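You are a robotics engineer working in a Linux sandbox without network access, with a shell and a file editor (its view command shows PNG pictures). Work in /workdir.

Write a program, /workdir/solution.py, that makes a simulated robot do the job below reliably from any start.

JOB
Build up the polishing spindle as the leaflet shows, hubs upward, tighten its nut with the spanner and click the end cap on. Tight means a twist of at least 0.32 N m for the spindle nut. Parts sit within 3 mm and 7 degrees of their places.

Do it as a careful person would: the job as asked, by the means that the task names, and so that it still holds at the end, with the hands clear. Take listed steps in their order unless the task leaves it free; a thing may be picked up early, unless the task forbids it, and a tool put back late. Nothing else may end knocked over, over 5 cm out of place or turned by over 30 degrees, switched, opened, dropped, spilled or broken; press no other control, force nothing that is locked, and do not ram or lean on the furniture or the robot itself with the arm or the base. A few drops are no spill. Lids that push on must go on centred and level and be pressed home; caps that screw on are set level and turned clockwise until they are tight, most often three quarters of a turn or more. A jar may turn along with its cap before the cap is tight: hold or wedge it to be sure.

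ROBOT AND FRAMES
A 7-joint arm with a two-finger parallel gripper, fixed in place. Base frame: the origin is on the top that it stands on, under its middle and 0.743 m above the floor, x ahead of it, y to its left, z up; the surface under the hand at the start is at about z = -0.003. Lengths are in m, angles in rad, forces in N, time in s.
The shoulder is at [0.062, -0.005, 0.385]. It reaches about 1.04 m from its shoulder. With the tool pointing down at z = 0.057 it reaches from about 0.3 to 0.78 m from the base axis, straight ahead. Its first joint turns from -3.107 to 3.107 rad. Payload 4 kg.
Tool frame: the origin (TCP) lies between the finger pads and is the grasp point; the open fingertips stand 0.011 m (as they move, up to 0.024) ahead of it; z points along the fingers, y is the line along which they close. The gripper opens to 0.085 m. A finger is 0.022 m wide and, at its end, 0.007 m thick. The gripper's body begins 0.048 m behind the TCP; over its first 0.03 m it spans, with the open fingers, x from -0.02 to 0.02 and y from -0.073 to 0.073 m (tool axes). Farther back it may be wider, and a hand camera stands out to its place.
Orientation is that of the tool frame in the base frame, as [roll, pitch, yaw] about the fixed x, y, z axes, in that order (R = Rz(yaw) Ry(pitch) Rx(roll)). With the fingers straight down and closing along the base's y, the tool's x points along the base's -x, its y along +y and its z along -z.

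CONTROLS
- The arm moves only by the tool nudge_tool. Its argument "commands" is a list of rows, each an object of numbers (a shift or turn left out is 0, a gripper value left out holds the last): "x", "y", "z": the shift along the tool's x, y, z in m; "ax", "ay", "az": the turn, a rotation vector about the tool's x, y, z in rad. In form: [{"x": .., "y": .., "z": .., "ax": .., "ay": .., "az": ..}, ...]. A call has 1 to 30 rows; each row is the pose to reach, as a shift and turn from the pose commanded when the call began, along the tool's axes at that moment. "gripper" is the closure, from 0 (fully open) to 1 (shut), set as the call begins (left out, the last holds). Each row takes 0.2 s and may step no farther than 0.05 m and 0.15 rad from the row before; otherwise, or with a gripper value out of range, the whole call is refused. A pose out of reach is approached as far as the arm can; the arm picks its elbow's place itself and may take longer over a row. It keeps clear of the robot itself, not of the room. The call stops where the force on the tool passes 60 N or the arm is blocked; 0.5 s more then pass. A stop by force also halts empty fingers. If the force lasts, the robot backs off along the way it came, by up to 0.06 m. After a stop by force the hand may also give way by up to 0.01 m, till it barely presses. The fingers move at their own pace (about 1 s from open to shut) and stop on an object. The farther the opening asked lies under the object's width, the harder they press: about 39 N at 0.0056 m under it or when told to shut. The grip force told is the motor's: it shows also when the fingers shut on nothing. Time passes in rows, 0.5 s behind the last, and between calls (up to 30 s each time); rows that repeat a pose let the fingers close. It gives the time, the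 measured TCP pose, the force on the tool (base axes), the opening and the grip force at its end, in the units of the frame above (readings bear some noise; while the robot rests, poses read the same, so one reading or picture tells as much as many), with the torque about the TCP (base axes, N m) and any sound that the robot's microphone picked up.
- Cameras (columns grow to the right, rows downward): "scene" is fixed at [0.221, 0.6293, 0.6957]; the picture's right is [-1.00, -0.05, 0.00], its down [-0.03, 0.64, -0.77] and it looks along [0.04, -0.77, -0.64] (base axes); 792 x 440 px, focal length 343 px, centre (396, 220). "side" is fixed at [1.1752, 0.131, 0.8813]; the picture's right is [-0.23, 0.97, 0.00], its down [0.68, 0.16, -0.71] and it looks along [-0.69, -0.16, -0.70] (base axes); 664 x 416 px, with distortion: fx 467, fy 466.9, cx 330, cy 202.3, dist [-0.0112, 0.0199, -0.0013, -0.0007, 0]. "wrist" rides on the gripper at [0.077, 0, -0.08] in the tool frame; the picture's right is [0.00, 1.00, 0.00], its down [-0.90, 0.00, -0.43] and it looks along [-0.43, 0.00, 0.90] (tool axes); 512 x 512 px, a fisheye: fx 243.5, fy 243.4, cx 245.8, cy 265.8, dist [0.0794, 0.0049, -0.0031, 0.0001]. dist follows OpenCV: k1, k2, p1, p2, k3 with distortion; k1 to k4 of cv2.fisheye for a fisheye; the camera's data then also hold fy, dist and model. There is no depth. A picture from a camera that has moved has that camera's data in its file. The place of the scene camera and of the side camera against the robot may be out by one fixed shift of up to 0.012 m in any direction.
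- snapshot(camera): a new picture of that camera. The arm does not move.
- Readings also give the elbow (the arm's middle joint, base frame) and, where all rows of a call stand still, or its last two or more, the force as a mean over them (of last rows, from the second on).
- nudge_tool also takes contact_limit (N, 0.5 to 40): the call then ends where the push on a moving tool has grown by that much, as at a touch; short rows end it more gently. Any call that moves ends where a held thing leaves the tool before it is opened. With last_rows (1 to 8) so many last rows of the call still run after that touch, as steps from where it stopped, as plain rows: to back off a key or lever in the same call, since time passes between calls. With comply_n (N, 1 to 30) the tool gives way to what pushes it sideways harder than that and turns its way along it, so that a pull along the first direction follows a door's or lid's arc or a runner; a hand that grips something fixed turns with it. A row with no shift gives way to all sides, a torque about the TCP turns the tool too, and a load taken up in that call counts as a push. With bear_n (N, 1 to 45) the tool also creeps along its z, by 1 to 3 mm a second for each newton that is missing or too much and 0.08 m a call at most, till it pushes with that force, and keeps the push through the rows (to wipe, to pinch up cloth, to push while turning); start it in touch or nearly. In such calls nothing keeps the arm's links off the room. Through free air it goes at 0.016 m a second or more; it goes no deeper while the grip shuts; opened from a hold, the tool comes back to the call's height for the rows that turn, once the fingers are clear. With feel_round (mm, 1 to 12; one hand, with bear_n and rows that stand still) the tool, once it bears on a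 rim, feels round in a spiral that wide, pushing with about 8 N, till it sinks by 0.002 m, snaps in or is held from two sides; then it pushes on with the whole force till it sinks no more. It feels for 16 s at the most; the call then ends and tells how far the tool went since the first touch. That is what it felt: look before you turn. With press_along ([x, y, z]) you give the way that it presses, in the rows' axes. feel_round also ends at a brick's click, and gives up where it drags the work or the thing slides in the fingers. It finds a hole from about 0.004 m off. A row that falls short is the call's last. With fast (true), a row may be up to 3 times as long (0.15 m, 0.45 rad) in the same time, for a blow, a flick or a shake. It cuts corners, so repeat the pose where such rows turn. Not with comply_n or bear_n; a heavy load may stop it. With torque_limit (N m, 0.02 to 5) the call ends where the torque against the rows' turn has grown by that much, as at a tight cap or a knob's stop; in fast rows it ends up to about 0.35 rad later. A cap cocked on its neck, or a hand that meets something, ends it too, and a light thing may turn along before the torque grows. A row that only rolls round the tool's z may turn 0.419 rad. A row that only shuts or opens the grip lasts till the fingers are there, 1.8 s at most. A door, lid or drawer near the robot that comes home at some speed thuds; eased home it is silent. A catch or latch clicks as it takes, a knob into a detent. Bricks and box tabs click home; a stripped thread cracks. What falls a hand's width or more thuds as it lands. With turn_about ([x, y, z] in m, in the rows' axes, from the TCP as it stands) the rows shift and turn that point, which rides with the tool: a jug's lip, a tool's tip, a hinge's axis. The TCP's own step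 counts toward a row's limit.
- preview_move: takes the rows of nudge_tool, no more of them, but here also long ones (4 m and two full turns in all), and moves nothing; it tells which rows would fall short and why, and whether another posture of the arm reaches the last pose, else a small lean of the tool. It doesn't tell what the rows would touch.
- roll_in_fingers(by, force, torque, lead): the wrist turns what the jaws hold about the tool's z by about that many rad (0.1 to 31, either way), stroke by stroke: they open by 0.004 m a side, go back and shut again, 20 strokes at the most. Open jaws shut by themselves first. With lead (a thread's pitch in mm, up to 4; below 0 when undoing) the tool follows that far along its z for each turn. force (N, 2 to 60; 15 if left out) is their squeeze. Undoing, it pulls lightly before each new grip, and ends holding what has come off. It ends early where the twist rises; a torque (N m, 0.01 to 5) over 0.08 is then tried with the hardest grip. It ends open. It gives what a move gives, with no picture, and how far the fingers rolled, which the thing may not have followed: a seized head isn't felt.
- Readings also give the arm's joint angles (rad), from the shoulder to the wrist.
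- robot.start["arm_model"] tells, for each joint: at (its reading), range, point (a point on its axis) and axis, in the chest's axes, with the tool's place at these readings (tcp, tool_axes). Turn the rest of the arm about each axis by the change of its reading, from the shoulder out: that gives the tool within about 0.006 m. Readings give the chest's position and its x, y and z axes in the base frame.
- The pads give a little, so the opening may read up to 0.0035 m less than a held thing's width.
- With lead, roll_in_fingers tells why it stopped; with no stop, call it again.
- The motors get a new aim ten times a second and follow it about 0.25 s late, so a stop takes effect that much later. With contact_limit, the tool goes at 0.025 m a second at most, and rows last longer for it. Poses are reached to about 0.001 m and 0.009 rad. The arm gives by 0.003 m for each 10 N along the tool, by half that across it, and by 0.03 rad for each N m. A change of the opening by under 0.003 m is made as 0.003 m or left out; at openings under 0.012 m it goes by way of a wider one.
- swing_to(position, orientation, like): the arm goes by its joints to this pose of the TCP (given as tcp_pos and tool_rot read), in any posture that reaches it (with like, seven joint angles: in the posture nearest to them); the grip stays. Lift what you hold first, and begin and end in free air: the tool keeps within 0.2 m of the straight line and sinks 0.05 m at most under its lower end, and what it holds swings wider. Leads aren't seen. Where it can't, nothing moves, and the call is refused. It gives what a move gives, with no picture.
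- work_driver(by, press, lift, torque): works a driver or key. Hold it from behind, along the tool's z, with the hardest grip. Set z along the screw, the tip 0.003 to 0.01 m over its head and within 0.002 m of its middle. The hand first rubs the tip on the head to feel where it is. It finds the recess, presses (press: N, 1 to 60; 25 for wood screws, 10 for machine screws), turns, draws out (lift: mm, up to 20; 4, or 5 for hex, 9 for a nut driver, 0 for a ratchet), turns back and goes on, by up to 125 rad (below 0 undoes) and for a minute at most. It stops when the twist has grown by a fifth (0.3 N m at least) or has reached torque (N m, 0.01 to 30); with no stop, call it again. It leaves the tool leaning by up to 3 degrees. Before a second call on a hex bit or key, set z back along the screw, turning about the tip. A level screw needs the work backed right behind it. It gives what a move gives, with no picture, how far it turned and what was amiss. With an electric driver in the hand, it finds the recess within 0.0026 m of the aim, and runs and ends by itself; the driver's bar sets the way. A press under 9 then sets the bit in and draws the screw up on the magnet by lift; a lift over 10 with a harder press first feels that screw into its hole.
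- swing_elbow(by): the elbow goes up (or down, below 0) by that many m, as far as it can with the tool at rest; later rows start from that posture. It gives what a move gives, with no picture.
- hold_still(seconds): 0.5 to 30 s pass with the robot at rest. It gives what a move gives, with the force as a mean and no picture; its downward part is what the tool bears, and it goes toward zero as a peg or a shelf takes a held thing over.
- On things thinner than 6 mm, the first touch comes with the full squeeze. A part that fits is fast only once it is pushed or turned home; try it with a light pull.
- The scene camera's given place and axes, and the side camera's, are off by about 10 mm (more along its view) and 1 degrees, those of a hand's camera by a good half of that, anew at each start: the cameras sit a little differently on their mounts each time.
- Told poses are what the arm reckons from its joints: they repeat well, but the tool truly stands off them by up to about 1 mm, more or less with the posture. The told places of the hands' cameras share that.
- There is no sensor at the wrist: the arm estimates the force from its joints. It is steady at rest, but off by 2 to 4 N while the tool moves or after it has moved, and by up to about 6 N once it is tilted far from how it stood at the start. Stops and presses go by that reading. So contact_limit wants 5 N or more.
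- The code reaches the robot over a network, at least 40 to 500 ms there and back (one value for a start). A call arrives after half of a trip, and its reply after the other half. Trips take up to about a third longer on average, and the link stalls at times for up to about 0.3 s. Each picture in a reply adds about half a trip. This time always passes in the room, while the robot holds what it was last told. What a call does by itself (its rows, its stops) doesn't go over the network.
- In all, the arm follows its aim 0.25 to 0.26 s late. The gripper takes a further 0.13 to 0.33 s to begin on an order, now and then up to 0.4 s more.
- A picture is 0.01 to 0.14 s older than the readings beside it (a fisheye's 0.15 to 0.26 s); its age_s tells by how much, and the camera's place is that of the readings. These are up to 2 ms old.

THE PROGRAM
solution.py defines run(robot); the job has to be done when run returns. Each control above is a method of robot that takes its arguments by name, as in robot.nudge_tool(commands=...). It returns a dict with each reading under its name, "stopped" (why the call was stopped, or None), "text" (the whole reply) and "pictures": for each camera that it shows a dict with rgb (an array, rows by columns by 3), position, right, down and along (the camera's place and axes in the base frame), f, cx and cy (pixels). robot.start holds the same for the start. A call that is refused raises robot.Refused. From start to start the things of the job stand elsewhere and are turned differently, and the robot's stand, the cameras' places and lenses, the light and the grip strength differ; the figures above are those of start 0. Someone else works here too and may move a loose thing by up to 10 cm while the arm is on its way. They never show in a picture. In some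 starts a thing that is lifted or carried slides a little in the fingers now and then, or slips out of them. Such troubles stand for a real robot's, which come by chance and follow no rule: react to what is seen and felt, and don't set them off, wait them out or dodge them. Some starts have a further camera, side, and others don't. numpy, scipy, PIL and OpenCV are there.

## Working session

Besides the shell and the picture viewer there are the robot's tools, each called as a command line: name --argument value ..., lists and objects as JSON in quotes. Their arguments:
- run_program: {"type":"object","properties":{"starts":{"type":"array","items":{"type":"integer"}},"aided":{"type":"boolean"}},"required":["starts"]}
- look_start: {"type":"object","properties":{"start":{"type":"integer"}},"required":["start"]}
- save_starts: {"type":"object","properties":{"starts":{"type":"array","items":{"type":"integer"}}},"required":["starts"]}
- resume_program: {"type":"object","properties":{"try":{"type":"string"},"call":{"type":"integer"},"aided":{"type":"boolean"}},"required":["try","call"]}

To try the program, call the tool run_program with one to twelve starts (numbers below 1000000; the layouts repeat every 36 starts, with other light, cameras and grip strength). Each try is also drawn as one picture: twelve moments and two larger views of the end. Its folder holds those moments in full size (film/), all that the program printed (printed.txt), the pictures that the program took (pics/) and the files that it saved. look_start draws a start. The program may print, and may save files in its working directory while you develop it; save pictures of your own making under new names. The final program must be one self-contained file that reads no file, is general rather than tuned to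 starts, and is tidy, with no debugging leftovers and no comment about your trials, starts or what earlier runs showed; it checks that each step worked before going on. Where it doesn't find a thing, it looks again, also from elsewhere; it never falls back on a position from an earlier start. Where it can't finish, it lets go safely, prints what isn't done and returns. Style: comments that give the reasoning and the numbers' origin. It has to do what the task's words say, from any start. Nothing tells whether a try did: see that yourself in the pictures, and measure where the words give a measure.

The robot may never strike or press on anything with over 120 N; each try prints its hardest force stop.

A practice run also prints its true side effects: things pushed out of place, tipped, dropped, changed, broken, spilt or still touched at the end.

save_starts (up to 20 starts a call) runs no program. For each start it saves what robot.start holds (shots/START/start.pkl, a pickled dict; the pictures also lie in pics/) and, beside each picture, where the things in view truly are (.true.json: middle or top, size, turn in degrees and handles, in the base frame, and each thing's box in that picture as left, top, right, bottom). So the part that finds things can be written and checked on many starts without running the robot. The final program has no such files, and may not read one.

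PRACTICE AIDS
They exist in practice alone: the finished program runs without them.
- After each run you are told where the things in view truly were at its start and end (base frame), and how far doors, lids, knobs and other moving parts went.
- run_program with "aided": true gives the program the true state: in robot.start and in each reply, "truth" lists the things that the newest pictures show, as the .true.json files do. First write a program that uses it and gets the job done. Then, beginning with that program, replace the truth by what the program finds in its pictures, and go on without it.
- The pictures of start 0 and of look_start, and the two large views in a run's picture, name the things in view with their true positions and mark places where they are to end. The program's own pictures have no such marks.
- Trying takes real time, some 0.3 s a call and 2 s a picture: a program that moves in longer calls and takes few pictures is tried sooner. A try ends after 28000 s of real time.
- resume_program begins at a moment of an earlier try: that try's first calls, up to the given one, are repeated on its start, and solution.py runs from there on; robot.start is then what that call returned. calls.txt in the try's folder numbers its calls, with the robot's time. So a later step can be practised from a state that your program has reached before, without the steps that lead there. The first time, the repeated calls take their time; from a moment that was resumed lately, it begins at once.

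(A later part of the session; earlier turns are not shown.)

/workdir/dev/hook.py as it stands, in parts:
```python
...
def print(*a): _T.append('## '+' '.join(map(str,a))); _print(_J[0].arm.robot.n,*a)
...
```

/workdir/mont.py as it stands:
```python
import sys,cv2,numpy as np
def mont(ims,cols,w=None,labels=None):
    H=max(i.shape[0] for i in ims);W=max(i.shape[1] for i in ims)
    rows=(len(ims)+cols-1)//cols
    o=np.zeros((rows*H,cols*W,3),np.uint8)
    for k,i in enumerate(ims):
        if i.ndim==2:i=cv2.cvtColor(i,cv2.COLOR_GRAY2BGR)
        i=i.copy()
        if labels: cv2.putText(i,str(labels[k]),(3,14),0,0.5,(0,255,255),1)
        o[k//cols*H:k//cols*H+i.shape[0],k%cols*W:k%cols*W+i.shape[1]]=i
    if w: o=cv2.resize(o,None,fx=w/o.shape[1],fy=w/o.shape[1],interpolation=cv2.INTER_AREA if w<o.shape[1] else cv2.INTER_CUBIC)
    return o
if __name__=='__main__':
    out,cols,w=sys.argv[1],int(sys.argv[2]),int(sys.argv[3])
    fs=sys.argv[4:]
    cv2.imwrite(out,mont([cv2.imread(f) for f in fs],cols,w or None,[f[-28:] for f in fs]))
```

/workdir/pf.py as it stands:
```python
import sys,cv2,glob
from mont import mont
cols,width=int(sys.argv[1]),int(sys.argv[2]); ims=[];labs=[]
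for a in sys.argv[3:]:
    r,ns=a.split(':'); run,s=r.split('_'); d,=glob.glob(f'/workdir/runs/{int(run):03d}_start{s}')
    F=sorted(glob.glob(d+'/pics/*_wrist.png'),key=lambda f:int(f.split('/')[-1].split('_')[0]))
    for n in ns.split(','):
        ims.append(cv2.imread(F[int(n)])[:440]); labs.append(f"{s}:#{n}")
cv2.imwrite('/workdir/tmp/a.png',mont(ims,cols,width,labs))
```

run_program --starts '[261,267,273,274,275,276,277,278,279,280,281,282]'

```text
start 261: the program ran to its end; ended at 1175 s after 539 calls; force stops 0; side effects: none; picture: runs/072_start261/film.png
truly, at the start (base frame, m): shaft collar middle [0.698, 0.283, 0.003], turned 89.0 degrees; flange middle [0.323, 0.431, 0.001], turned 107.0 degrees; felt wheel middle [0.925, 0.43, 0.011], turned 143.0 degrees; flange middle [0.658, 0.199, 0.001], turned -48.0 degrees; spacer middle [0.704, 0.442, 0.006], turned -10.0 degrees; flange middle [0.832, 0.297, 0.001], turned 104.0 degrees; brush wheel middle [0.48, 0.194, 0.011], turned 112.0 degrees; flange middle [0.403, 0.474, 0.001], turned -108.0 degrees; spacer middle [0.579, 0.433, 0.006], turned -147.0 degrees; flange middle [0.631, 0.309, 0.001], turned 173.0 degrees; mop wheel middle [0.319, 0.314, 0.011], turned 87.0 degrees; flange middle [0.421, 0.381, 0.001], turned 62.0 degrees; thrust washer middle [0.425, 0.078, 0.001], turned 55.0 degrees; spindle nut middle [0.242, 0.452, 0.002], turned -85.0 degrees; end cap middle [0.209, 0.227, 0.006], turned 143.0 degrees; leaflet middle [0.709, -0.045, 0.13], turned -174.0 degrees
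truly, at the end (base frame, m): shaft collar middle [0.527, 0.327, 0.033], turned 82.0 degrees; flange middle [0.528, 0.327, 0.208], turned 95.0 degrees; felt wheel middle [0.527, 0.327, 0.062], turned 99.0 degrees; flange middle [0.528, 0.327, 0.107], turned -36.0 degrees; spacer middle [0.528, 0.327, 0.094], turned 19.0 degrees; flange middle [0.528, 0.327, 0.043], turned 172.0 degrees; brush wheel middle [0.528, 0.327, 0.126], turned 133.0 degrees; flange middle [0.528, 0.327, 0.144], turned -123.0 degrees; spacer middle [0.527, 0.327, 0.158], turned -168.0 degrees; flange middle [0.527, 0.327, 0.08], turned 173.0 degrees; mop wheel middle [0.528, 0.327, 0.19], turned 127.0 degrees; flange middle [0.528, 0.327, 0.171], turned 72.0 degrees; thrust washer middle [0.528, 0.327, 0.217], turned 125.0 degrees; spindle nut middle [0.527, 0.327, 0.226], turned -110.0 degrees; end cap middle [0.527, 0.327, 0.245], turned 163.0 degrees; leaflet middle [0.709, -0.045, 0.13], turned -174.0 degrees
Trying to put on the spacer (step 10): the fingers did not get hold of the spacer.
The spindle is built up.

start 267: the program ran to its end; ended at 1455 s after 683 calls; force stops 0; side effects: none; picture: runs/072_start267/film.png
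truly, at the start (base frame, m): shaft collar middle [0.589, 0.484, 0.003], turned -34.0 degrees; flange middle [0.719, 0.526, 0.001], turned 78.0 degrees; felt wheel middle [0.712, 0.377, 0.011], turned -14.0 degrees; flange middle [0.175, 0.395, 0.001], turned 54.0 degrees; spacer middle [0.803, 0.28, 0.006], turned -86.0 degrees; flange middle [0.488, 0.469, 0.001], turned 91.0 degrees; brush wheel middle [0.587, 0.187, 0.011], turned 87.0 degrees; flange middle [0.332, 0.258, 0.001], turned -135.0 degrees; spacer middle [0.258, 0.224, 0.006], turned 169.0 degrees; flange middle [0.531, 0.377, 0.001], turned -48.0 degrees; mop wheel middle [0.462, 0.216, 0.011], turned -10.0 degrees; flange middle [0.61, 0.408, 0.001], turned -99.0 degrees; thrust washer middle [0.243, 0.336, 0.001], turned 88.0 degrees; spindle nut middle [0.41, 0.431, 0.002], turned -108.0 degrees; end cap middle [0.243, 0.483, 0.006], turned -58.0 degrees; leaflet middle [0.638, -0.024, 0.13], turned 164.0 degrees
truly, at the end (base frame, m): shaft collar middle [0.403, 0.344, 0.033], turned 5.0 degrees; flange middle [0.403, 0.344, 0.043], turned 160.0 degrees; felt wheel middle [0.403, 0.344, 0.062], turned 25.0 degrees; flange middle [0.403, 0.343, 0.171], turned -72.0 degrees; spacer middle [0.403, 0.344, 0.094], turned -84.0 degrees; flange middle [0.403, 0.344, 0.107], turned 68.0 degrees; brush wheel middle [0.403, 0.344, 0.126], turned 102.0 degrees; flange middle [0.403, 0.344, 0.208], turned -125.0 degrees; spacer middle [0.403, 0.344, 0.158], turned 108.0 degrees; flange middle [0.403, 0.344, 0.144], turned -22.0 degrees; mop wheel middle [0.403, 0.344, 0.19], turned -168.0 degrees; flange middle [0.403, 0.344, 0.08], turned -72.0 degrees; thrust washer middle [0.403, 0.344, 0.217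], turned -89.0 degrees; spindle nut middle [0.403, 0.344, 0.226], turned -110.0 degrees; end cap middle [0.403, 0.344, 0.245], turned -109.0 degrees; leaflet middle [0.638, -0.024, 0.13], turned 164.0 degrees
The spindle is built up.

start 273: the program ran to its end; ended at 1119 s after 501 calls; force stops 0; side effects: none; picture: runs/072_start273/film.png
truly, at the start (base frame, m): shaft collar middle [0.754, 0.215, -0.003], turned 143.0 degrees; flange middle [0.586, 0.44, -0.004], turned -92.0 degrees; felt wheel middle [0.877, 0.346, 0.005], turned -80.0 degrees; flange middle [0.34, 0.291, -0.004], turned 29.0 degrees; spacer middle [0.613, 0.099, 0.0], turned -98.0 degrees; flange middle [0.634, 0.222, -0.004], turned 96.0 degrees; brush wheel middle [0.483, 0.131, 0.005], turned 34.0 degrees; flange middle [0.237, 0.242, -0.004], turned 164.0 degrees; spacer middle [0.442, 0.367, 0.0], turned -140.0 degrees; flange middle [0.675, 0.411, -0.004], turned -118.0 degrees; mop wheel middle [0.328, 0.093, 0.005], turned -3.0 degrees; flange middle [0.504, 0.41, -0.004], turned 86.0 degrees; thrust washer middle [0.309, 0.422, -0.005], turned -39.0 degrees; spindle nut middle [0.408, 0.409, -0.004], turned 120.0 degrees; end cap middle [0.252, 0.41, 0.001], turned 106.0 degrees
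truly, at the end (base frame, m): shaft collar middle [0.498, 0.284, 0.027], turned 123.0 degrees; flange middle [0.497, 0.284, 0.075], turned -71.0 degrees; felt wheel middle [0.497, 0.284, 0.056], turned -17.0 degrees; flange middle [0.498, 0.284, 0.165], turned 42.0 degrees; spacer middle [0.497, 0.284, 0.088], turned -78.0 degrees; flange middle [0.498, 0.285, 0.101], turned 133.0 degrees; brush wheel middle [0.498, 0.284, 0.12], turned 43.0 degrees; flange middle [0.497, 0.285, 0.202], turned -156.0 degrees; spacer middle [0.498, 0.284, 0.152], turned -160.0 degrees; flange middle [0.497, 0.285, 0.038], turned -138.0 degrees; mop wheel middle [0.498, 0.284, 0.184], turned 57.0 degrees; flange middle [0.498, 0.284, 0.138], turned 66.0 degrees; thrust washer middle [0.497, 0.285, 0.211], turned -48.0 degrees; spindle nut middle [0.498, 0.284, 0.22], turned 80.0 degrees; end cap middle [0.498, 0.284, 0.239], turned 107.0 degrees
The spindle is built up.

start 274: the program ran to its end; ended at 1107 s after 515 calls; force stops 0; side effects: none; picture: runs/072_start274/film.png
truly, at the start (base frame, m): shaft collar middle [0.52, 0.434, 0.001], turned 14.0 degrees; flange middle [0.337, 0.519, 0.0], turned 23.0 degrees; felt wheel middle [0.686, 0.294, 0.009], turned 48.0 degrees; flange middle [0.417, 0.531, 0.0], turned -5.0 degrees; spacer middle [0.422, 0.352, 0.004], turned -104.0 degrees; flange middle [0.615, 0.493, 0.0], turned 172.0 degrees; brush wheel middle [0.463, 0.225, 0.009], turned 44.0 degrees; flange middle [0.18, 0.234, 0.0], turned 44.0 degrees; spacer middle [0.191, 0.399, 0.004], turned 127.0 degrees; flange middle [0.434, 0.455, 0.0], turned 13.0 degrees; mop wheel middle [0.062, 0.326, 0.009], turned 86.0 degrees; flange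 middle [0.217, 0.323, 0.0], turned 161.0 degrees; thrust washer middle [0.263, 0.476, -0.001], turned -175.0 degrees; spindle nut middle [0.273, 0.24, 0.0], turned -57.0 degrees; end cap middle [0.132, 0.47, 0.005], turned -2.0 degrees
truly, at the end (base frame, m): shaft collar middle [0.295, 0.36, 0.031], turned 63.0 degrees; flange middle [0.295, 0.36, 0.143], turned -10.0 degrees; felt wheel middle [0.295, 0.36, 0.06], turned 39.0 degrees; flange middle [0.295, 0.36, 0.079], turned -40.0 degrees; spacer middle [0.295, 0.36, 0.156], turned -98.0 degrees; flange middle [0.295, 0.36, 0.042], turned -129.0 degrees; brush wheel middle [0.295, 0.36, 0.124], turned 73.0 degrees; flange middle [0.295, 0.36, 0.206], turned 8.0 degrees; spacer middle [0.295, 0.36, 0.092], turned 117.0 degrees; flange middle [0.295, 0.36, 0.106], turned -11.0 degrees; mop wheel middle [0.295, 0.36, 0.188], turned 46.0 degrees; flange middle [0.295, 0.36, 0.169], turned 111.0 degrees; thrust washer middle [0.295, 0.36, 0.215], turned 165.0 degrees; spindle nut middle [0.295, 0.36, 0.224], turned -61.0 degrees; end cap middle [0.295, 0.36, 0.243], turned -53.0 degrees
Trying to put on the spacer (step 6): the fingers did not get hold of the spacer.
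The spindle is built up.

start 275: the program ran to its end; ended at 1131 s after 503 calls; force stops 0; side effects: none; picture: runs/072_start275/film.png
truly, at the start (base frame, m): shaft collar middle [0.879, -0.188, 0.003], turned 173.0 degrees; flange middle [0.395, -0.017, 0.001], turned -39.0 degrees; felt wheel middle [0.755, -0.304, 0.011], turned 112.0 degrees; flange middle [0.463, 0.17, 0.001], turned -142.0 degrees; spacer middle [0.66, -0.091, 0.006], turned -83.0 degrees; flange middle [0.662, -0.389, 0.001], turned 129.0 degrees; brush wheel middle [0.532, -0.262, 0.011], turned 78.0 degrees; flange middle [0.595, 0.018, 0.001], turned 70.0 degrees; spacer middle [0.278, 0.014, 0.006], turned 61.0 degrees; flange middle [0.677, -0.186, 0.001], turned -139.0 degrees; mop wheel middle [0.306, -0.129, 0.011], turned 18.0 degrees; flange middle [0.319, 0.15, 0.001], turned 107.0 degrees; thrust washer middle [0.451, 0.034, 0.001], turned 146.0 degrees; spindle nut middle [0.458, -0.185, 0.002], turned 116.0 degrees; end cap middle [0.342, 0.228, 0.006], turned -35.0 degrees
truly, at the end (base frame, m): shaft collar middle [0.498, -0.079, 0.033], turned 96.0 degrees; flange middle [0.498, -0.079, 0.171], turned -36.0 degrees; felt wheel middle [0.498, -0.079, 0.062], turned 82.0 degrees; flange middle [0.498, -0.079, 0.144], turned -150.0 degrees; spacer middle [0.498, -0.08, 0.094], turned -104.0 degrees; flange middle [0.498, -0.079, 0.043], turned 100.0 degrees; brush wheel middle [0.498, -0.079, 0.126], turned 77.0 degrees; flange middle [0.498, -0.079, 0.107], turned 53.0 degrees; spacer middle [0.498, -0.079, 0.158], turned 74.0 degrees; flange middle [0.498, -0.079, 0.08], turned -157.0 degrees; mop wheel middle [0.498, -0.079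, 0.189], turned 27.0 degrees; flange middle [0.498, -0.079, 0.208], turned 115.0 degrees; thrust washer middle [0.498, -0.079, 0.216], turned 122.0 degrees; spindle nut middle [0.498, -0.079, 0.226], turned 170.0 degrees; end cap middle [0.498, -0.079, 0.245], turned -65.0 degrees
The spindle is built up.

start 276: the program ran to its end; ended at 1295 s after 574 calls; force stops 1, the hardest at 60 N; side effects: none; picture: runs/072_start276/film.png
truly, at the start (base frame, m): shaft collar middle [0.733, -0.37, 0.003], turned -151.0 degrees; flange middle [0.846, -0.187, 0.001], turned 26.0 degrees; felt wheel middle [0.725, -0.241, 0.011], turned 138.0 degrees; flange middle [0.441, 0.197, 0.001], turned 177.0 degrees; spacer middle [0.363, -0.087, 0.006], turned 173.0 degrees; flange middle [0.598, -0.124, 0.001], turned -86.0 degrees; brush wheel middle [0.572, -0.282, 0.011], turned -164.0 degrees; flange middle [0.673, 0.02, 0.001], turned 173.0 degrees; spacer middle [0.338, -0.015, 0.006], turned 155.0 degrees; flange middle [0.596, 0.076, 0.001], turned -65.0 degrees; mop wheel middle [0.44, -0.151, 0.011], turned 123.0 degrees; flange middle [0.266, 0.173, 0.001], turned -52.0 degrees; thrust washer middle [0.483, 0.107, 0.001], turned 169.0 degrees; spindle nut middle [0.551, 0.027, 0.001], turned 66.0 degrees; end cap middle [0.257, 0.067, 0.006], turned -12.0 degrees; leaflet middle [0.407, -0.433, 0.129], turned 143.0 degrees
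truly, at the end (base frame, m): shaft collar middle [0.456, -0.014, 0.033], turned -175.0 degrees; flange middle [0.456, -0.014, 0.043], turned -1.0 degrees; felt wheel middle [0.456, -0.014, 0.062], turned 129.0 degrees; flange middle [0.456, -0.014, 0.171], turned 147.0 degrees; spacer middle [0.456, -0.014, 0.093], turned 172.0 degrees; flange middle [0.456, -0.014, 0.08], turned -104.0 degrees; brush wheel middle [0.456, -0.014, 0.125], turned -162.0 degrees; flange middle [0.456, -0.014, 0.144], turned 160.0 degrees; spacer middle [0.456, -0.014, 0.157], turned 165.0 degrees; flange middle [0.456, -0.014, 0.107], turned 50.0 degrees; mop wheel middle [0.456, -0.014, 0.189], turned -177.0 degrees; flange middle [0.456, -0.014, 0.208], turned -53.0 degrees; thrust washer middle [0.456, -0.014, 0.216], turned 138.0 degrees; spindle nut middle [0.456, -0.014, 0.225], turned 90.0 degrees; end cap middle [0.456, -0.014, 0.245], turned -42.0 degrees; leaflet middle [0.407, -0.433, 0.129], turned 143.0 degrees
Trying to measure the bench: the fingers did not meet the bench where it was seen.
The spindle is built up.

start 277: the program ran to its end; ended at 993 s after 483 calls; force stops 0; side effects: none; picture: runs/072_start277/film.png
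truly, at the start (base frame, m): shaft collar middle [0.65, -0.154, 0.001], turned 37.0 degrees; flange middle [0.584, -0.301, -0.001], turned 174.0 degrees; felt wheel middle [0.773, -0.357, 0.009], turned -35.0 degrees; flange middle [0.418, 0.072, -0.001], turned 134.0 degrees; spacer middle [0.48, 0.117, 0.004], turned 62.0 degrees; flange middle [0.693, -0.058, -0.001], turned 57.0 degrees; brush wheel middle [0.465, -0.155, 0.009], turned 1.0 degrees; flange middle [0.637, 0.059, -0.001], turned 168.0 degrees; spacer middle [0.579, -0.006, 0.004], turned -51.0 degrees; flange middle [0.8, -0.157, -0.001], turned -158.0 degrees; mop wheel middle [0.287, -0.004, 0.009], turned -8.0 degrees; flange middle [0.373, 0.376, -0.001], turned 135.0 degrees; thrust washer middle [0.395, 0.262, -0.001], turned 89.0 degrees; spindle nut middle [0.474, 0.172, 0.0], turned -140.0 degrees; end cap middle [0.411, 0.192, 0.004], turned -38.0 degrees
truly, at the end (base frame, m): shaft collar middle [0.471, -0.016, 0.031], turned 76.0 degrees; flange middle [0.471, -0.016, 0.105], turned -173.0 degrees; felt wheel middle [0.471, -0.016, 0.06], turned -55.0 degrees; flange middle [0.472, -0.016, 0.206], turned 104.0 degrees; spacer middle [0.471, -0.016, 0.155], turned 52.0 degrees; flange middle [0.472, -0.016, 0.078], turned 26.0 degrees; brush wheel middle [0.471, -0.016, 0.124], turned 52.0 degrees; flange middle [0.471, -0.017, 0.142], turned 138.0 degrees; spacer middle [0.471, -0.016, 0.092], turned -50.0 degrees; flange middle [0.471, -0.016, 0.041], turned 79.0 degrees; mop wheel middle [0.471, -0.016, 0.187], turned 23.0 degrees; flange middle [0.471, -0.016, 0.169], turned 105.0 degrees; thrust washer middle [0.471, -0.016, 0.214], turned 69.0 degrees; spindle nut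 middle [0.471, -0.016, 0.224], turned -140.0 degrees; end cap middle [0.471, -0.016, 0.243], turned -100.0 degrees
The spindle is built up.

start 278: the program ran to its end; ended at 1257 s after 566 calls; force stops 0; side effects: none; picture: runs/072_start278/film.png
truly, at the start (base frame, m): shaft collar middle [0.883, 0.061, -0.003], turned -91.0 degrees; flange middle [0.403, 0.101, -0.004], turned 164.0 degrees; felt wheel middle [0.824, -0.08, 0.005], turned 118.0 degrees; flange middle [0.512, 0.131, -0.004], turned 36.0 degrees; spacer middle [0.718, 0.108, 0.0], turned -29.0 degrees; flange middle [0.628, 0.109, -0.004], turned -25.0 degrees; brush wheel middle [0.581, -0.113, 0.005], turned -106.0 degrees; flange middle [0.344, 0.187, -0.004], turned 160.0 degrees; spacer middle [0.38, -0.027, 0.0], turned -115.0 degrees; flange middle [0.807, 0.093, -0.004], turned 66.0 degrees; mop wheel middle [0.343, -0.192, 0.005], turned -110.0 degrees; flange middle [0.7, -0.047, -0.004], turned 83.0 degrees; thrust washer middle [0.253, 0.126, -0.005], turned -157.0 degrees; spindle nut middle [0.323, 0.012, -0.004], turned -23.0 degrees; end cap middle [0.461, -0.044, 0.001], turned 29.0 degrees
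truly, at the end (base frame, m): shaft collar middle [0.556, -0.006, 0.027], turned -133.0 degrees; flange middle [0.557, -0.006, 0.165], turned 123.0 degrees; felt wheel middle [0.556, -0.006, 0.056], turned 90.0 degrees; flange middle [0.556, -0.006, 0.139], turned 25.0 degrees; spacer middle [0.556, -0.005, 0.088], turned -68.0 degrees; flange middle [0.556, -0.005, 0.102], turned -46.0 degrees; brush wheel middle [0.556, -0.006, 0.12], turned -86.0 degrees; flange middle [0.556, -0.006, 0.202], turned 110.0 degrees; spacer middle [0.557, -0.006, 0.152], turned -134.0 degrees; flange middle [0.556, -0.006, 0.038], turned 27.0 degrees; mop wheel middle [0.557, -0.006, 0.184], turned -110.0 degrees; flange middle [0.556, -0.005, 0.075], turned 62.0 degrees; thrust washer middle [0.556, -0.006, 0.211], turned 122.0 degrees; spindle nut middle [0.556, -0.006, 0.22], turned 151.0 degrees; end cap middle [0.556, -0.006, 0.239], turned 139.0 degrees
The spindle is built up.

start 279: the program ran to its end; ended at 1145 s after 510 calls; force stops 0; side effects: none; picture: runs/072_start279/film.png
truly, at the start (base frame, m): shaft collar middle [0.857, -0.327, 0.001], turned 126.0 degrees; flange middle [0.748, -0.163, 0.0], turned 0.0 degrees; felt wheel middle [0.719, -0.495, 0.009], turned -46.0 degrees; flange middle [0.357, 0.013, 0.0], turned 91.0 degrees; spacer middle [0.495, -0.285, 0.004], turned 121.0 degrees; flange middle [0.817, -0.244, 0.0], turned 167.0 degrees; brush wheel middle [0.609, -0.339, 0.009], turned 105.0 degrees; flange middle [0.443, -0.025, 0.0], turned 111.0 degrees; spacer middle [0.584, -0.097, 0.004], turned -117.0 degrees; flange middle [0.706, -0.27, 0.0], turned 36.0 degrees; mop wheel middle [0.354, -0.214,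 0.009], turned 175.0 degrees; flange middle [0.544, -0.001, 0.0], turned -104.0 degrees; thrust washer middle [0.39, 0.084, -0.001], turned 25.0 degrees; spindle nut middle [0.662, -0.098, 0.0], turned 0.0 degrees; end cap middle [0.371, 0.231, 0.005], turned 56.0 degrees
truly, at the end (base frame, m): shaft collar middle [0.535, -0.185, 0.031], turned 175.0 degrees; flange middle [0.535, -0.185, 0.079], turned 18.0 degrees; felt wheel middle [0.535, -0.185, 0.06], turned 14.0 degrees; flange middle [0.535, -0.185, 0.206], turned 31.0 degrees; spacer middle [0.535, -0.185, 0.156], turned -169.0 degrees; flange middle [0.535, -0.185, 0.042], turned -161.0 degrees; brush wheel middle [0.535, -0.185, 0.124], turned 95.0 degrees; flange middle [0.535, -0.185, 0.169], turned 71.0 degrees; spacer middle [0.535, -0.186, 0.092], turned -137.0 degrees; flange middle [0.535, -0.185, 0.106], turned 5.0 degrees; mop wheel middle [0.535, -0.185, 0.188], turned 176.0 degrees; flange middle [0.534, -0.185, 0.143], turned -115.0 degrees; thrust washer middle [0.535, -0.185, 0.215], turned -35.0 degrees; spindle nut middle [0.534, -0.185, 0.224], turned 10.0 degrees; end cap middle [0.534, -0.185, 0.243], turned 16.0 degrees; leaflet middle [0.354, -0.55, 0.128], turned 138.0 degrees
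Trying to put on the spacer (step 10): the spacer does not stand where it was seen.
The spindle is built up.

start 280: the program ran to its end; ended at 1011 s after 500 calls; force stops 0; side effects: none; picture: runs/072_start280/film.png
truly, at the start (base frame, m): shaft collar middle [0.656, -0.158, -0.003], turned 93.0 degrees; flange middle [0.547, 0.013, -0.005], turned -21.0 degrees; felt wheel middle [0.653, -0.417, 0.005], turned -103.0 degrees; flange middle [0.592, -0.095, -0.005], turned 17.0 degrees; spacer middle [0.836, -0.271, 0.0], turned 125.0 degrees; flange middle [0.688, -0.243, -0.005], turned -58.0 degrees; brush wheel middle [0.535, -0.265, 0.005], turned -154.0 degrees; flange middle [0.453, 0.152, -0.005], turned 39.0 degrees; spacer middle [0.367, -0.1, 0.0], turned 172.0 degrees; flange middle [0.422, 0.022, -0.005], turned 32.0 degrees; mop wheel middle [0.287, -0.019, 0.005], turned -131.0 degrees; flange middle [0.326, -0.193, -0.005], turned 116.0 degrees; thrust washer middle [0.482, 0.072, -0.005], turned 45.0 degrees; spindle nut middle [0.401, 0.084, -0.004], turned 150.0 degrees; end cap middle [0.419, -0.215, 0.0], turned -130.0 degrees
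truly, at the end (base frame, m): shaft collar middle [0.469, -0.091, 0.027], turned -41.0 degrees; flange middle [0.469, -0.091, 0.101], turned -41.0 degrees; felt wheel middle [0.469, -0.091, 0.056], turned -115.0 degrees; flange middle [0.469, -0.091, 0.074], turned 7.0 degrees; spacer middle [0.469, -0.091, 0.088], turned 85.0 degrees; flange middle [0.468, -0.091, 0.037], turned -77.0 degrees; brush wheel middle [0.469, -0.091, 0.12], turned -154.0 degrees; flange middle [0.468, -0.091, 0.138], turned 20.0 degrees; spacer middle [0.469, -0.091, 0.151], turned 170.0 degrees; flange middle [0.469, -0.091, 0.165], turned -27.0 degrees; mop wheel middle [0.468, -0.091, 0.183], turned -101.0 degrees; flange middle [0.468, -0.091, 0.202], turned 126.0 degrees; thrust washer middle [0.469, -0.09, 0.21], turned 6.0 degrees; spindle nut middle [0.468, -0.091, 0.22], turned -157.0 degrees; end cap middle [0.468, -0.091, 0.239], turned -121.0 degrees; leaflet middle [0.308, -0.461, 0.123], turned 138.0 degrees
The spindle is built up.

start 281: the program ran to its end; ended at 1150 s after 578 calls; force stops 0; side effects: none; picture: runs/072_start281/film.png
truly, at the start (base frame, m): shaft collar middle [0.929, -0.041, 0.005], turned 15.0 degrees; flange middle [0.447, 0.01, 0.004], turned -88.0 degrees; felt wheel middle [0.864, -0.289, 0.013], turned -77.0 degrees; flange middle [0.435, -0.152, 0.004], turned -62.0 degrees; spacer middle [0.547, -0.288, 0.008], turned -111.0 degrees; flange middle [0.748, -0.104, 0.004], turned 101.0 degrees; brush wheel middle [0.709, -0.216, 0.013], turned -170.0 degrees; flange middle [0.313, -0.18, 0.004], turned -60.0 degrees; spacer middle [0.596, -0.028, 0.008], turned 81.0 degrees; flange middle [0.669,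 -0.09, 0.004], turned -82.0 degrees; mop wheel middle [0.357, -0.302, 0.013], turned 174.0 degrees; flange middle [0.354, -0.075, 0.004], turned -113.0 degrees; thrust washer middle [0.226, -0.25, 0.003], turned 123.0 degrees; spindle nut middle [0.472, -0.315, 0.004], turned 16.0 degrees; end cap middle [0.525, -0.04, 0.009], turned -2.0 degrees
truly, at the end (base frame, m): shaft collar middle [0.54, -0.15, 0.035], turned 40.0 degrees; flange middle [0.54, -0.149, 0.147], turned -126.0 degrees; felt wheel middle [0.54, -0.15, 0.064], turned -118.0 degrees; flange middle [0.54, -0.15, 0.11], turned -81.0 degrees; spacer middle [0.54, -0.15, 0.096], turned -69.0 degrees; flange middle [0.54, -0.149, 0.046], turned 26.0 degrees; brush wheel middle [0.54, -0.15, 0.128], turned -164.0 degrees; flange middle [0.54, -0.15, 0.173], turned -78.0 degrees; spacer middle [0.54, -0.15, 0.16], turned 63.0 degrees; flange middle [0.54, -0.15, 0.083], turned -113.0 degrees; mop wheel middle [0.54, -0.15, 0.192], turned -176.0 degrees; flange middle [0.54, -0.15, 0.21], turned -89.0 degrees; thrust washer middle [0.54, -0.149, 0.219], turned -177.0 degrees; spindle nut middle [0.54, -0.15, 0.228], turned 61.0 degrees; end cap middle [0.54, -0.15, 0.247], turned -11.0 degrees; leaflet middle [0.655, -0.516, 0.132], turned -175.0 degrees
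Trying to put on the shaft collar (step 2): it slipped out of the fingers.
Trying to put on the flange (step 3): it slipped out of the fingers.
Trying to put on the flange (step 13): it slipped out of the fingers.
The spindle is built up.

start 282: the program ran to its end; ended at 1203 s after 556 calls; force stops 0; side effects: none; picture: runs/072_start282/film.png
truly, at the start (base frame, m): shaft collar middle [0.563, 0.158, -0.003], turned 114.0 degrees; flange middle [0.549, 0.437, -0.004], turned 27.0 degrees; felt wheel middle [0.832, 0.205, 0.005], turned -107.0 degrees; flange middle [0.47, 0.42, -0.004], turned -98.0 degrees; spacer middle [0.866, 0.346, 0.0], turned 143.0 degrees; flange middle [0.732, 0.359, -0.004], turned -43.0 degrees; brush wheel middle [0.706, 0.217, 0.005], turned 175.0 degrees; flange middle [0.315, 0.318, -0.004], turned 93.0 degrees; spacer middle [0.156, 0.467, 0.0], turned 55.0 degrees; flange middle [0.597, 0.32, -0.004], turned -82.0 degrees; mop wheel middle [0.346, 0.187, 0.005], turned -110.0 degrees; flange middle [0.456, 0.142, -0.004], turned -179.0 degrees; thrust washer middle [0.31, 0.436, -0.005], turned 26.0 degrees; spindle nut middle [0.224, 0.188, -0.004], turned 114.0 degrees; end cap middle [0.436, 0.338, 0.001], turned 83.0 degrees
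truly, at the end (base frame, m): shaft collar middle [0.496, 0.269, 0.027], turned 146.0 degrees; flange middle [0.496, 0.269, 0.075], turned 37.0 degrees; felt wheel middle [0.497, 0.269, 0.056], turned -57.0 degrees; flange middle [0.497, 0.269, 0.102], turned -121.0 degrees; spacer middle [0.496, 0.27, 0.088], turned 162.0 degrees; flange middle [0.496, 0.269, 0.038], turned -14.0 degrees; brush wheel middle [0.497, 0.27, 0.12], turned 163.0 degrees; flange middle [0.497, 0.27, 0.202], turned 94.0 degrees; spacer middle [0.496, 0.269, 0.152], turned 33.0 degrees; flange middle [0.496, 0.269, 0.139], turned -71.0 degrees; mop wheel middle [0.497, 0.27, 0.184], turned -91.0 degrees; flange middle [0.496, 0.27, 0.165], turned -174.0 degrees; thrust washer middle [0.497, 0.27, 0.211], turned 6.0 degrees; spindle nut middle [0.497, 0.269, 0.22], turned -120.0 degrees; end cap middle [0.497, 0.269, 0.239], turned 43.0 degrees
Trying to put on the mop wheel (step 12): the mop wheel does not stand where it was seen.
The spindle is built up.
```

```bash
cd /workdir && cmp solution.py tmp/final_072.py && echo same && wc solution.py && ls runs | tail -14 && cat runs/072_start276/printed.txt && sed -n 1,80p runs/072_start276/calls.txt | cut -c1-220
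```

```text
same
  2222  14145 113967 solution.py
071_start271
071_start272
072_start261
072_start267
072_start273
072_start274
072_start275
072_start276
072_start277
072_start278
072_start279
072_start280
072_start281
072_start282
Trying to measure the bench: the fingers did not meet the bench where it was seen.
The spindle is built up.
1 2.8 s swing_to
2 4.1 s hold_still
3 4.4 s snapshot
4 9.0 s swing_to
5 10.3 s hold_still
6 10.5 s snapshot
7 14.5 s swing_to
8 17.1 s swing_to
9 20.2 s swing_to
10 23.3 s swing_to
11 26.2 s swing_to
12 29.1 s swing_to
13 30.4 s hold_still
14 30.6 s snapshot
15 33.0 s swing_to
16 34.5 s swing_to
17 35.8 s hold_still
18 36.1 s snapshot
19 40.5 s swing_to
20 44.3 s swing_to
21 48.0 s swing_to
22 49.3 s hold_still
23 49.6 s snapshot
24 53.1 s swing_to
25 54.4 s hold_still
26 54.7 s snapshot
27 74.7 s swing_to
28 77.0 s swing_to
29 79.3 s swing_to
30 81.6 s swing_to
31 83.8 s swing_to
32 85.1 s hold_still
33 85.4 s snapshot
34 88.2 s swing_to
35 91.0 s swing_to
36 93.7 s swing_to
37 97.3 s swing_to
38 99.6 s swing_to
39 100.8 s hold_still
40 101.2 s snapshot
41 104.2 s swing_to
42 106.0 s swing_to
43 107.2 s hold_still
44 107.5 s snapshot
45 111.3 s swing_to
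46 115.2 s swing_to
47 117.5 s swing_to
48 120.4 s swing_to
49 122.2 s swing_to
50 123.4 s hold_still
51 123.8 s snapshot
52 141.6 s nudge_tool
53 144.2 s swing_to
54 145.8 s swing_to
55 149.9 s swing_to
56 152.4 s swing_to
57 155.0 s swing_to
58 156.0 s nudge_tool
59 158.9 s nudge_tool
60 160.5 s nudge_tool
61 161.8 s hold_still
62 162.1 s snapshot
63 163.8 s nudge_tool
64 166.1 s swing_to
65 167.1 s nudge_tool
66 170.9 s nudge_tool
67 172.2 s nudge_tool
68 189.7 s nudge_tool
69 196.3 s swing_to
70 201.0 s swing_to
71 203.7 s swing_to
72 204.9 s hold_still
73 205.2 s snapshot
74 212.3 s swing_to
75 215.1 s swing_to
76 216.4 s hold_still
77 216.6 s snapshot
78 220.9 s swing_to
79 222.2 s hold_still
80 222.5 s snapshot
```

```bash
cd /workdir && grep -n "def feel_bench" -A70 solution.py
```

```text
1403:    def feel_bench(self):
1404-        """Sight gives the bench's height to 3 mm, a light touch to 0.5 mm."""
1405-        arm, room = self.arm, self.room
1406-        spots = room.free_spots(room.spindle, 0.06)[:30]
1407-        patches = spots[:, None] + grid((0, 0), 0.025, 0.005, 0).reshape(-1, 3)
1408-        bareness = plan_view(self.eyes.views, lambda view: view.wood, patches).mean(1)
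1409-        self.point_at(room.random.choice(spots[np.argsort(-bareness)[:5 + 5 * room.setbacks]]))
1410-        missed = arm.shift(-0.035 * UP, step=0.002, contact_limit=6)
1411-        z = arm.place[2] - fingertip(0)
1412-        self.back_off()
1413-        if missed or abs(z - room.z) > 0.006:
1414-            self.eyes.note(self.eyes.picture())
1415-            raise Trouble("the fingers did not meet the bench where it was seen")
1416-        room.z = z
1417-
1418-    # -------- picking up
1419-
1420-    def grips(self, part, leans):
1421-        """Plans for gripping a part, and the places, axes, leans and ways out that they index."""
1422-        kind, turns = part.kind, HEADINGS
1423-        askew = wrap(turns + np.pi / 2, np.pi / 3) * (kind is NUT)      # a nut is best held by its flats
1424-        if part.toppled == 1:       # the fingers slant toward its foot, of which a spacer has two
1425-            turns = np.radians([170, 180, 190] + [-10, 0, 10] * (kind is SPACER))
1426-            askew = wrap(turns, np.pi)
1427-        cost = np.tile(12 * np.abs(askew), len(leans))
1428-        slants, leans = (a.ravel() for a in np.meshgrid(part.angle + turns, leans))
1429-        R = hand_axes(slants + np.pi * (leans < 0), leans)
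1430-        floor = part.place + (kind.rim_height if kind in WHEELS else 0) * UP
1431-        if part.toppled:            # the side that it will rest on is to be flush with the pads' foremost corner
1432-            floor = floor - 0.006 * level(slants)
1433-        p = floor - turned(R, pad_point(leans, 2 * kind.radius))
1434-        out = 0.03 * (UP - R[:, :, 2])
1435-        plans = self.room.plans(self.arm.joints, [(p + share * out, R) for share in (1, 0.3, 0.02)],
1436-                                hand_balls(2 * kind.radius + 0.011), self.room.solids(part), cost)
1437-        return plans, list(zip(p, R, leans, out))
1438-
1439-    def approach(self, part, leans):
1440-        """Bring the open fingers before a part. Gives the grip that is planned."""
1441-        plans, choices = self.grips(part, leans)
1442-        self.arm.jaws(2 * part.kind.radius + 0.011)
1443-        return choices[travel(self.arm, self.room, plans).index]
1444-
1445-    def has_hold(self, kind):
1446-        """Whether the jaws stand at the part's width, less the pads' give or plus a nut's corners."""
1447-        return -0.0045 < self.arm.opening - 2 * kind.radius < 0.004
1448-
1449-    def close_on(self, part, p, R, lean, out):
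1450-        """Grip a part and lift it. The fingertips find the floor by touch and close 1 mm above it;
1451-        they advance as they close."""
1452-        arm, kind, width = self.arm, part.kind, 2 * part.kind.radius
1453-        self.room.parts.remove(part)
1454-        arm.line(p + 0.3 * out, R)
1455-        if arm.line(p + 0.012 * UP, step=0.005, contact_limit=8):
1456-            arm.line(p - 0.008 * UP, step=0.0025, contact_limit=6)
1457-        rise = arm.place[2] - p[2] + (fingertip(width) - fingertip(arm.opening)) * np.cos(lean)
1458-        if -0.004 < rise < 0.016:       # after a fall, it may lie with one edge on something
1459-            arm.line(p + (rise + 0.001) * UP, R)
1460-            arm.jaws(width - 0.01)
1461-        if not self.has_hold(kind):
1462-            arm.jaws(width + 0.011)
1463-            arm.line(p + out, R)
1464-            self.eyes.note(self.eyes.picture())
1465-            raise Trouble(f"the fingers did not get hold of the {kind.name}")
1466-        self.held = Held(kind, (part.place + max(rise, 0) * UP - arm.place) @ R * [1, 0, 1], lean)
1467-        arm.through([(arm.aim + 0.012 * UP, R), (arm.aim + out / 2, R), (p + out, R)])
1468-
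1469-    def see_again(self, part, view):
1470-        """The part as a new picture shows it; None if it is not there."""
1471-        self.eyes.note(view)
1472-        return next((other for other in self.room.parts
1473-                     if other.kind is part.kind and apart(other.place, part.place) < part.kind.radius), None)
```

```bash
cd /workdir && sed -n 1360,1403p solution.py && python pf.py 3 512 72_276:10,11,12 && ls runs/072_start276 runs/072_start276/pics | head -40
```

```text
# ---------------------------------------------------------------- handling the parts

HEADINGS = np.radians(np.arange(0, 360, 10))
# A part is led down the whole shaft, which clears the camera from a lean of 0.87 on.
# Beyond 1.05 the back of the hand would meet the bench.
THREADING_LEANS = (0.92, 1.0)
TIPPING_LEANS = (-0.7, -0.57, 0.87, 1.0)      # a right angle apart; under -0.7 the camera would meet the bench
ANY_LEANS = (-0.25, 0.0, 0.3, 0.6, 0.85, 1.0)
ROOMY = 0.004       # the least room for the hand that covers the errors of sight and arm

# offset is the middle of the part's underside, in tool axes.
Held = namedtuple("Held", "kind offset lean")


def pad_point(lean, width):
    """Where, in tool axes, the underside of a gripped part has its middle: level with the pads'
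    lowest corner, and centred in the width that they have 5 mm above it."""
    t, h = np.maximum(np.abs(lean), 1e-6), 0.005
    front = np.minimum(h / np.tan(t), 0.022 * np.cos(t) - (h - 0.022 * np.sin(t)) * np.tan(t))
    ahead = (front - h * np.tan(t)) / 2
    return np.stack([np.where(lean < 0, -1, 1) * (ahead * np.cos(t) - 0.011), 0 * t,
                     fingertip(width) + ahead * np.sin(t)], -1)


class Fitter:
    """Takes parts from the bench to the spindle."""

    def __init__(self, arm, room, eyes):
        self.arm, self.room, self.eyes = arm, room, eyes
        self.wanted = self.held = None      # the kind whose turn it is, and what the hand holds

    def back_off(self, distance=0.06):
        self.arm.shift(-distance * self.arm.aim_axes[:, 2])

    def point_at(self, spot, opening=0.0, shaft=True):
        """Bring the fingertips straight down to 25 mm over a spot."""
        arm, room = self.arm, self.room
        R = hand_axes(HEADINGS, 0 * HEADINGS)
        p = np.tile(spot + fingertip(opening) * UP, (len(R), 1))
        arm.jaws(opening)
        plans = room.plans(arm.joints, [(p + 0.025 * UP, R), (p, R)], hand_balls(opening), room.solids(shaft=shaft))
        arm.line(p[0] + 0.025 * UP, R[travel(arm, room, plans).index])

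    def feel_bench(self):
runs/072_start276:
calls.txt
film
film.png
pics
printed.txt
solution.py

runs/072_start276/pics:
000_scene.json
000_scene.png
000_side.json
000_side.png
000_wrist.json
000_wrist.png
003_wrist.json
003_wrist.png
007_wrist.json
007_wrist.png
018_wrist.json
018_wrist.png
023_wrist.json
023_wrist.png
030_wrist.json
030_wrist.png
034_wrist.json
034_wrist.png
043_wrist.json
043_wrist.png
053_wrist.json
053_wrist.png
058_wrist.json
058_wrist.png
067_wrist.json
067_wrist.png
081_wrist.json
081_wrist.png
095_wrist.json
095_wrist.png
100_wrist.json
```

View /workdir/tmp/a.png

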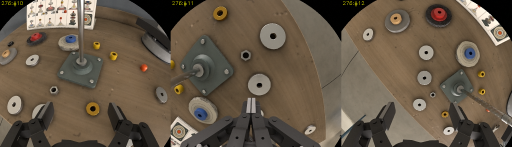

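```bash
cd /workdir && cat > solution.py <<'E'
def run(robot):
    print(robot.start["text"][:700])
E
```

```text
(no output)
```

resume_program --try "072_start276" --call 59

```text
start 276: the program ran to its end; ended at 159 s after 0 calls; force stops 0; side effects: none; picture: runs/073_start276/film.png
truly, at the start (base frame, m): shaft collar middle [0.733, -0.37, 0.003], turned -151.0 degrees; flange middle [0.846, -0.187, 0.001], turned 26.0 degrees; felt wheel middle [0.725, -0.241, 0.011], turned 138.0 degrees; flange middle [0.441, 0.197, 0.001], turned 177.0 degrees; spacer middle [0.363, -0.087, 0.006], turned 173.0 degrees; flange middle [0.598, -0.124, 0.001], turned -86.0 degrees; brush wheel middle [0.572, -0.282, 0.011], turned -164.0 degrees; flange middle [0.673, 0.02, 0.001], turned 173.0 degrees; spacer middle [0.338, -0.015, 0.006], turned 155.0 degrees; flange middle [0.596, 0.076, 0.001], turned -65.0 degrees; mop wheel middle [0.44, -0.151, 0.011], turned 123.0 degrees; flange middle [0.266, 0.173, 0.001], turned -52.0 degrees; thrust washer middle [0.483, 0.107, 0.001], turned 169.0 degrees; spindle nut middle [0.551, 0.027, 0.001], turned 66.0 degrees; end cap middle [0.257, 0.067, 0.006], turned -12.0 degrees; leaflet middle [0.407, -0.433, 0.129], turned 143.0 degrees
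truly, at the end (base frame, m): shaft collar middle [0.733, -0.37, 0.003], turned -151.0 degrees; flange middle [0.846, -0.187, 0.001], turned 26.0 degrees; felt wheel middle [0.725, -0.241, 0.011], turned 138.0 degrees; flange middle [0.441, 0.197, 0.001], turned 177.0 degrees; spacer middle [0.363, -0.087, 0.006], turned 173.0 degrees; flange middle [0.598, -0.124, 0.001], turned -86.0 degrees; brush wheel middle [0.572, -0.282, 0.011], turned -164.0 degrees; flange middle [0.591, -0.033, 0.001], turned 180.0 degrees; spacer middle [0.338, -0.015, 0.006], turned 155.0 degrees; flange middle [0.596, 0.076, 0.001], turned -65.0 degrees; mop wheel middle [0.44, -0.151, 0.011], turned 123.0 degrees; flange middle [0.266, 0.173, 0.001], turned -52.0 degrees; thrust washer middle [0.483, 0.107, 0.001], turned 169.0 degrees; spindle nut middle [0.551, 0.027, 0.001], turned 66.0 degrees; end cap middle [0.257, 0.067, 0.006], turned -12.0 degrees; leaflet middle [0.407, -0.433, 0.129], turned 143.0 degrees
t: 158.9
tcp_pos: [0.5761, -0.0399, 0.0295]
tool_rot: [-3.14, -0.002, 1.75]
wrist_force: [0.8, -0.4, 1.8]
ft_torque: [0.03, 0.15, 0.01]
opening: 0.0
grip_force: 31.9
joint angles: [-0.077, 1.011, 0.005, 1.592, -0.01, 0.541, 1.84]
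elbow: [0.4149, -0.0329, 0.609]
joints allow a turn about the tool's z of: [5.76, -2.094]
chest position: [-0.0001, 0.0002, 0.3847]
chest axes: [[1.0, 0.0, 0.0], [0.0, 1.0, 0.0], [0.0, 0.0, 1.0]]
stopped in row 11: the force on the tool changed by as much as was asked; the commanded pose now lies on the row's line, as far along as the tool got
```

resume_program --try "072_start276" --call 66

```text
start 276: the program ran to its end; ended at 171 s after 0 calls; force stops 0; side effects: none; picture: runs/074_start276/film.png
truly, at the start (base frame, m): shaft collar middle [0.733, -0.37, 0.003], turned -151.0 degrees; flange middle [0.846, -0.187, 0.001], turned 26.0 degrees; felt wheel middle [0.725, -0.241, 0.011], turned 138.0 degrees; flange middle [0.441, 0.197, 0.001], turned 177.0 degrees; spacer middle [0.363, -0.087, 0.006], turned 173.0 degrees; flange middle [0.598, -0.124, 0.001], turned -86.0 degrees; brush wheel middle [0.572, -0.282, 0.011], turned -164.0 degrees; flange middle [0.673, 0.02, 0.001], turned 173.0 degrees; spacer middle [0.338, -0.015, 0.006], turned 155.0 degrees; flange middle [0.596, 0.076, 0.001], turned -65.0 degrees; mop wheel middle [0.44, -0.151, 0.011], turned 123.0 degrees; flange middle [0.266, 0.173, 0.001], turned -52.0 degrees; thrust washer middle [0.483, 0.107, 0.001], turned 169.0 degrees; spindle nut middle [0.551, 0.027, 0.001], turned 66.0 degrees; end cap middle [0.257, 0.067, 0.006], turned -12.0 degrees; leaflet middle [0.407, -0.433, 0.129], turned 143.0 degrees
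truly, at the end (base frame, m): shaft collar middle [0.733, -0.37, 0.003], turned -151.0 degrees; flange middle [0.846, -0.187, 0.001], turned 26.0 degrees; felt wheel middle [0.725, -0.241, 0.011], turned 138.0 degrees; flange middle [0.441, 0.197, 0.001], turned 177.0 degrees; spacer middle [0.363, -0.087, 0.006], turned 173.0 degrees; flange middle [0.598, -0.124, 0.001], turned -86.0 degrees; brush wheel middle [0.572, -0.282, 0.011], turned -164.0 degrees; flange middle [0.591, -0.033, 0.001], turned 180.0 degrees; spacer middle [0.338, -0.015, 0.006], turned 155.0 degrees; flange middle [0.596, 0.076, 0.001], turned -65.0 degrees; mop wheel middle [0.44, -0.151, 0.011], turned 123.0 degrees; flange middle [0.266, 0.173, 0.001], turned -52.0 degrees; thrust washer middle [0.483, 0.107, 0.001], turned 169.0 degrees; spindle nut middle [0.551, 0.027, 0.001], turned 66.0 degrees; end cap middle [0.257, 0.067, 0.006], turned -12.0 degrees; leaflet middle [0.407, -0.433, 0.129], turned 143.0 degrees
t: 170.9
tcp_pos: [0.6751, -0.0898, 0.0205]
tool_rot: [-3.138, 0.0, 1.925]
wrist_force: [-0.6, 1.3, 0.0]
ft_torque: [-0.12, 0.0, 0.04]
opening: 0.0
grip_force: 31.9
joint angles: [-0.164, 1.19, -0.04, 1.122, 0.051, 0.834, 2.04]
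elbow: [0.4439, -0.0689, 0.542]
joints allow a turn about the tool's z of: [5.76, -1.396]
chest position: [-0.0001, 0.0002, 0.3847]
chest axes: [[1.0, 0.0, 0.0], [0.0, 1.0, 0.0], [0.0, 0.0, 1.0]]
stopped in row 15: the force on the tool changed by as much as was asked; the commanded pose now lies on the row's line, as far along as the tool got
```

```bash
cd /workdir && wc -l runs/072_start276/calls.txt && tail -3 runs/072_start276/calls.txt
```

```text
574 runs/072_start276/calls.txt
572 1292.8 s swing_to
573 1294.1 s hold_still
574 1294.4 s snapshot
```

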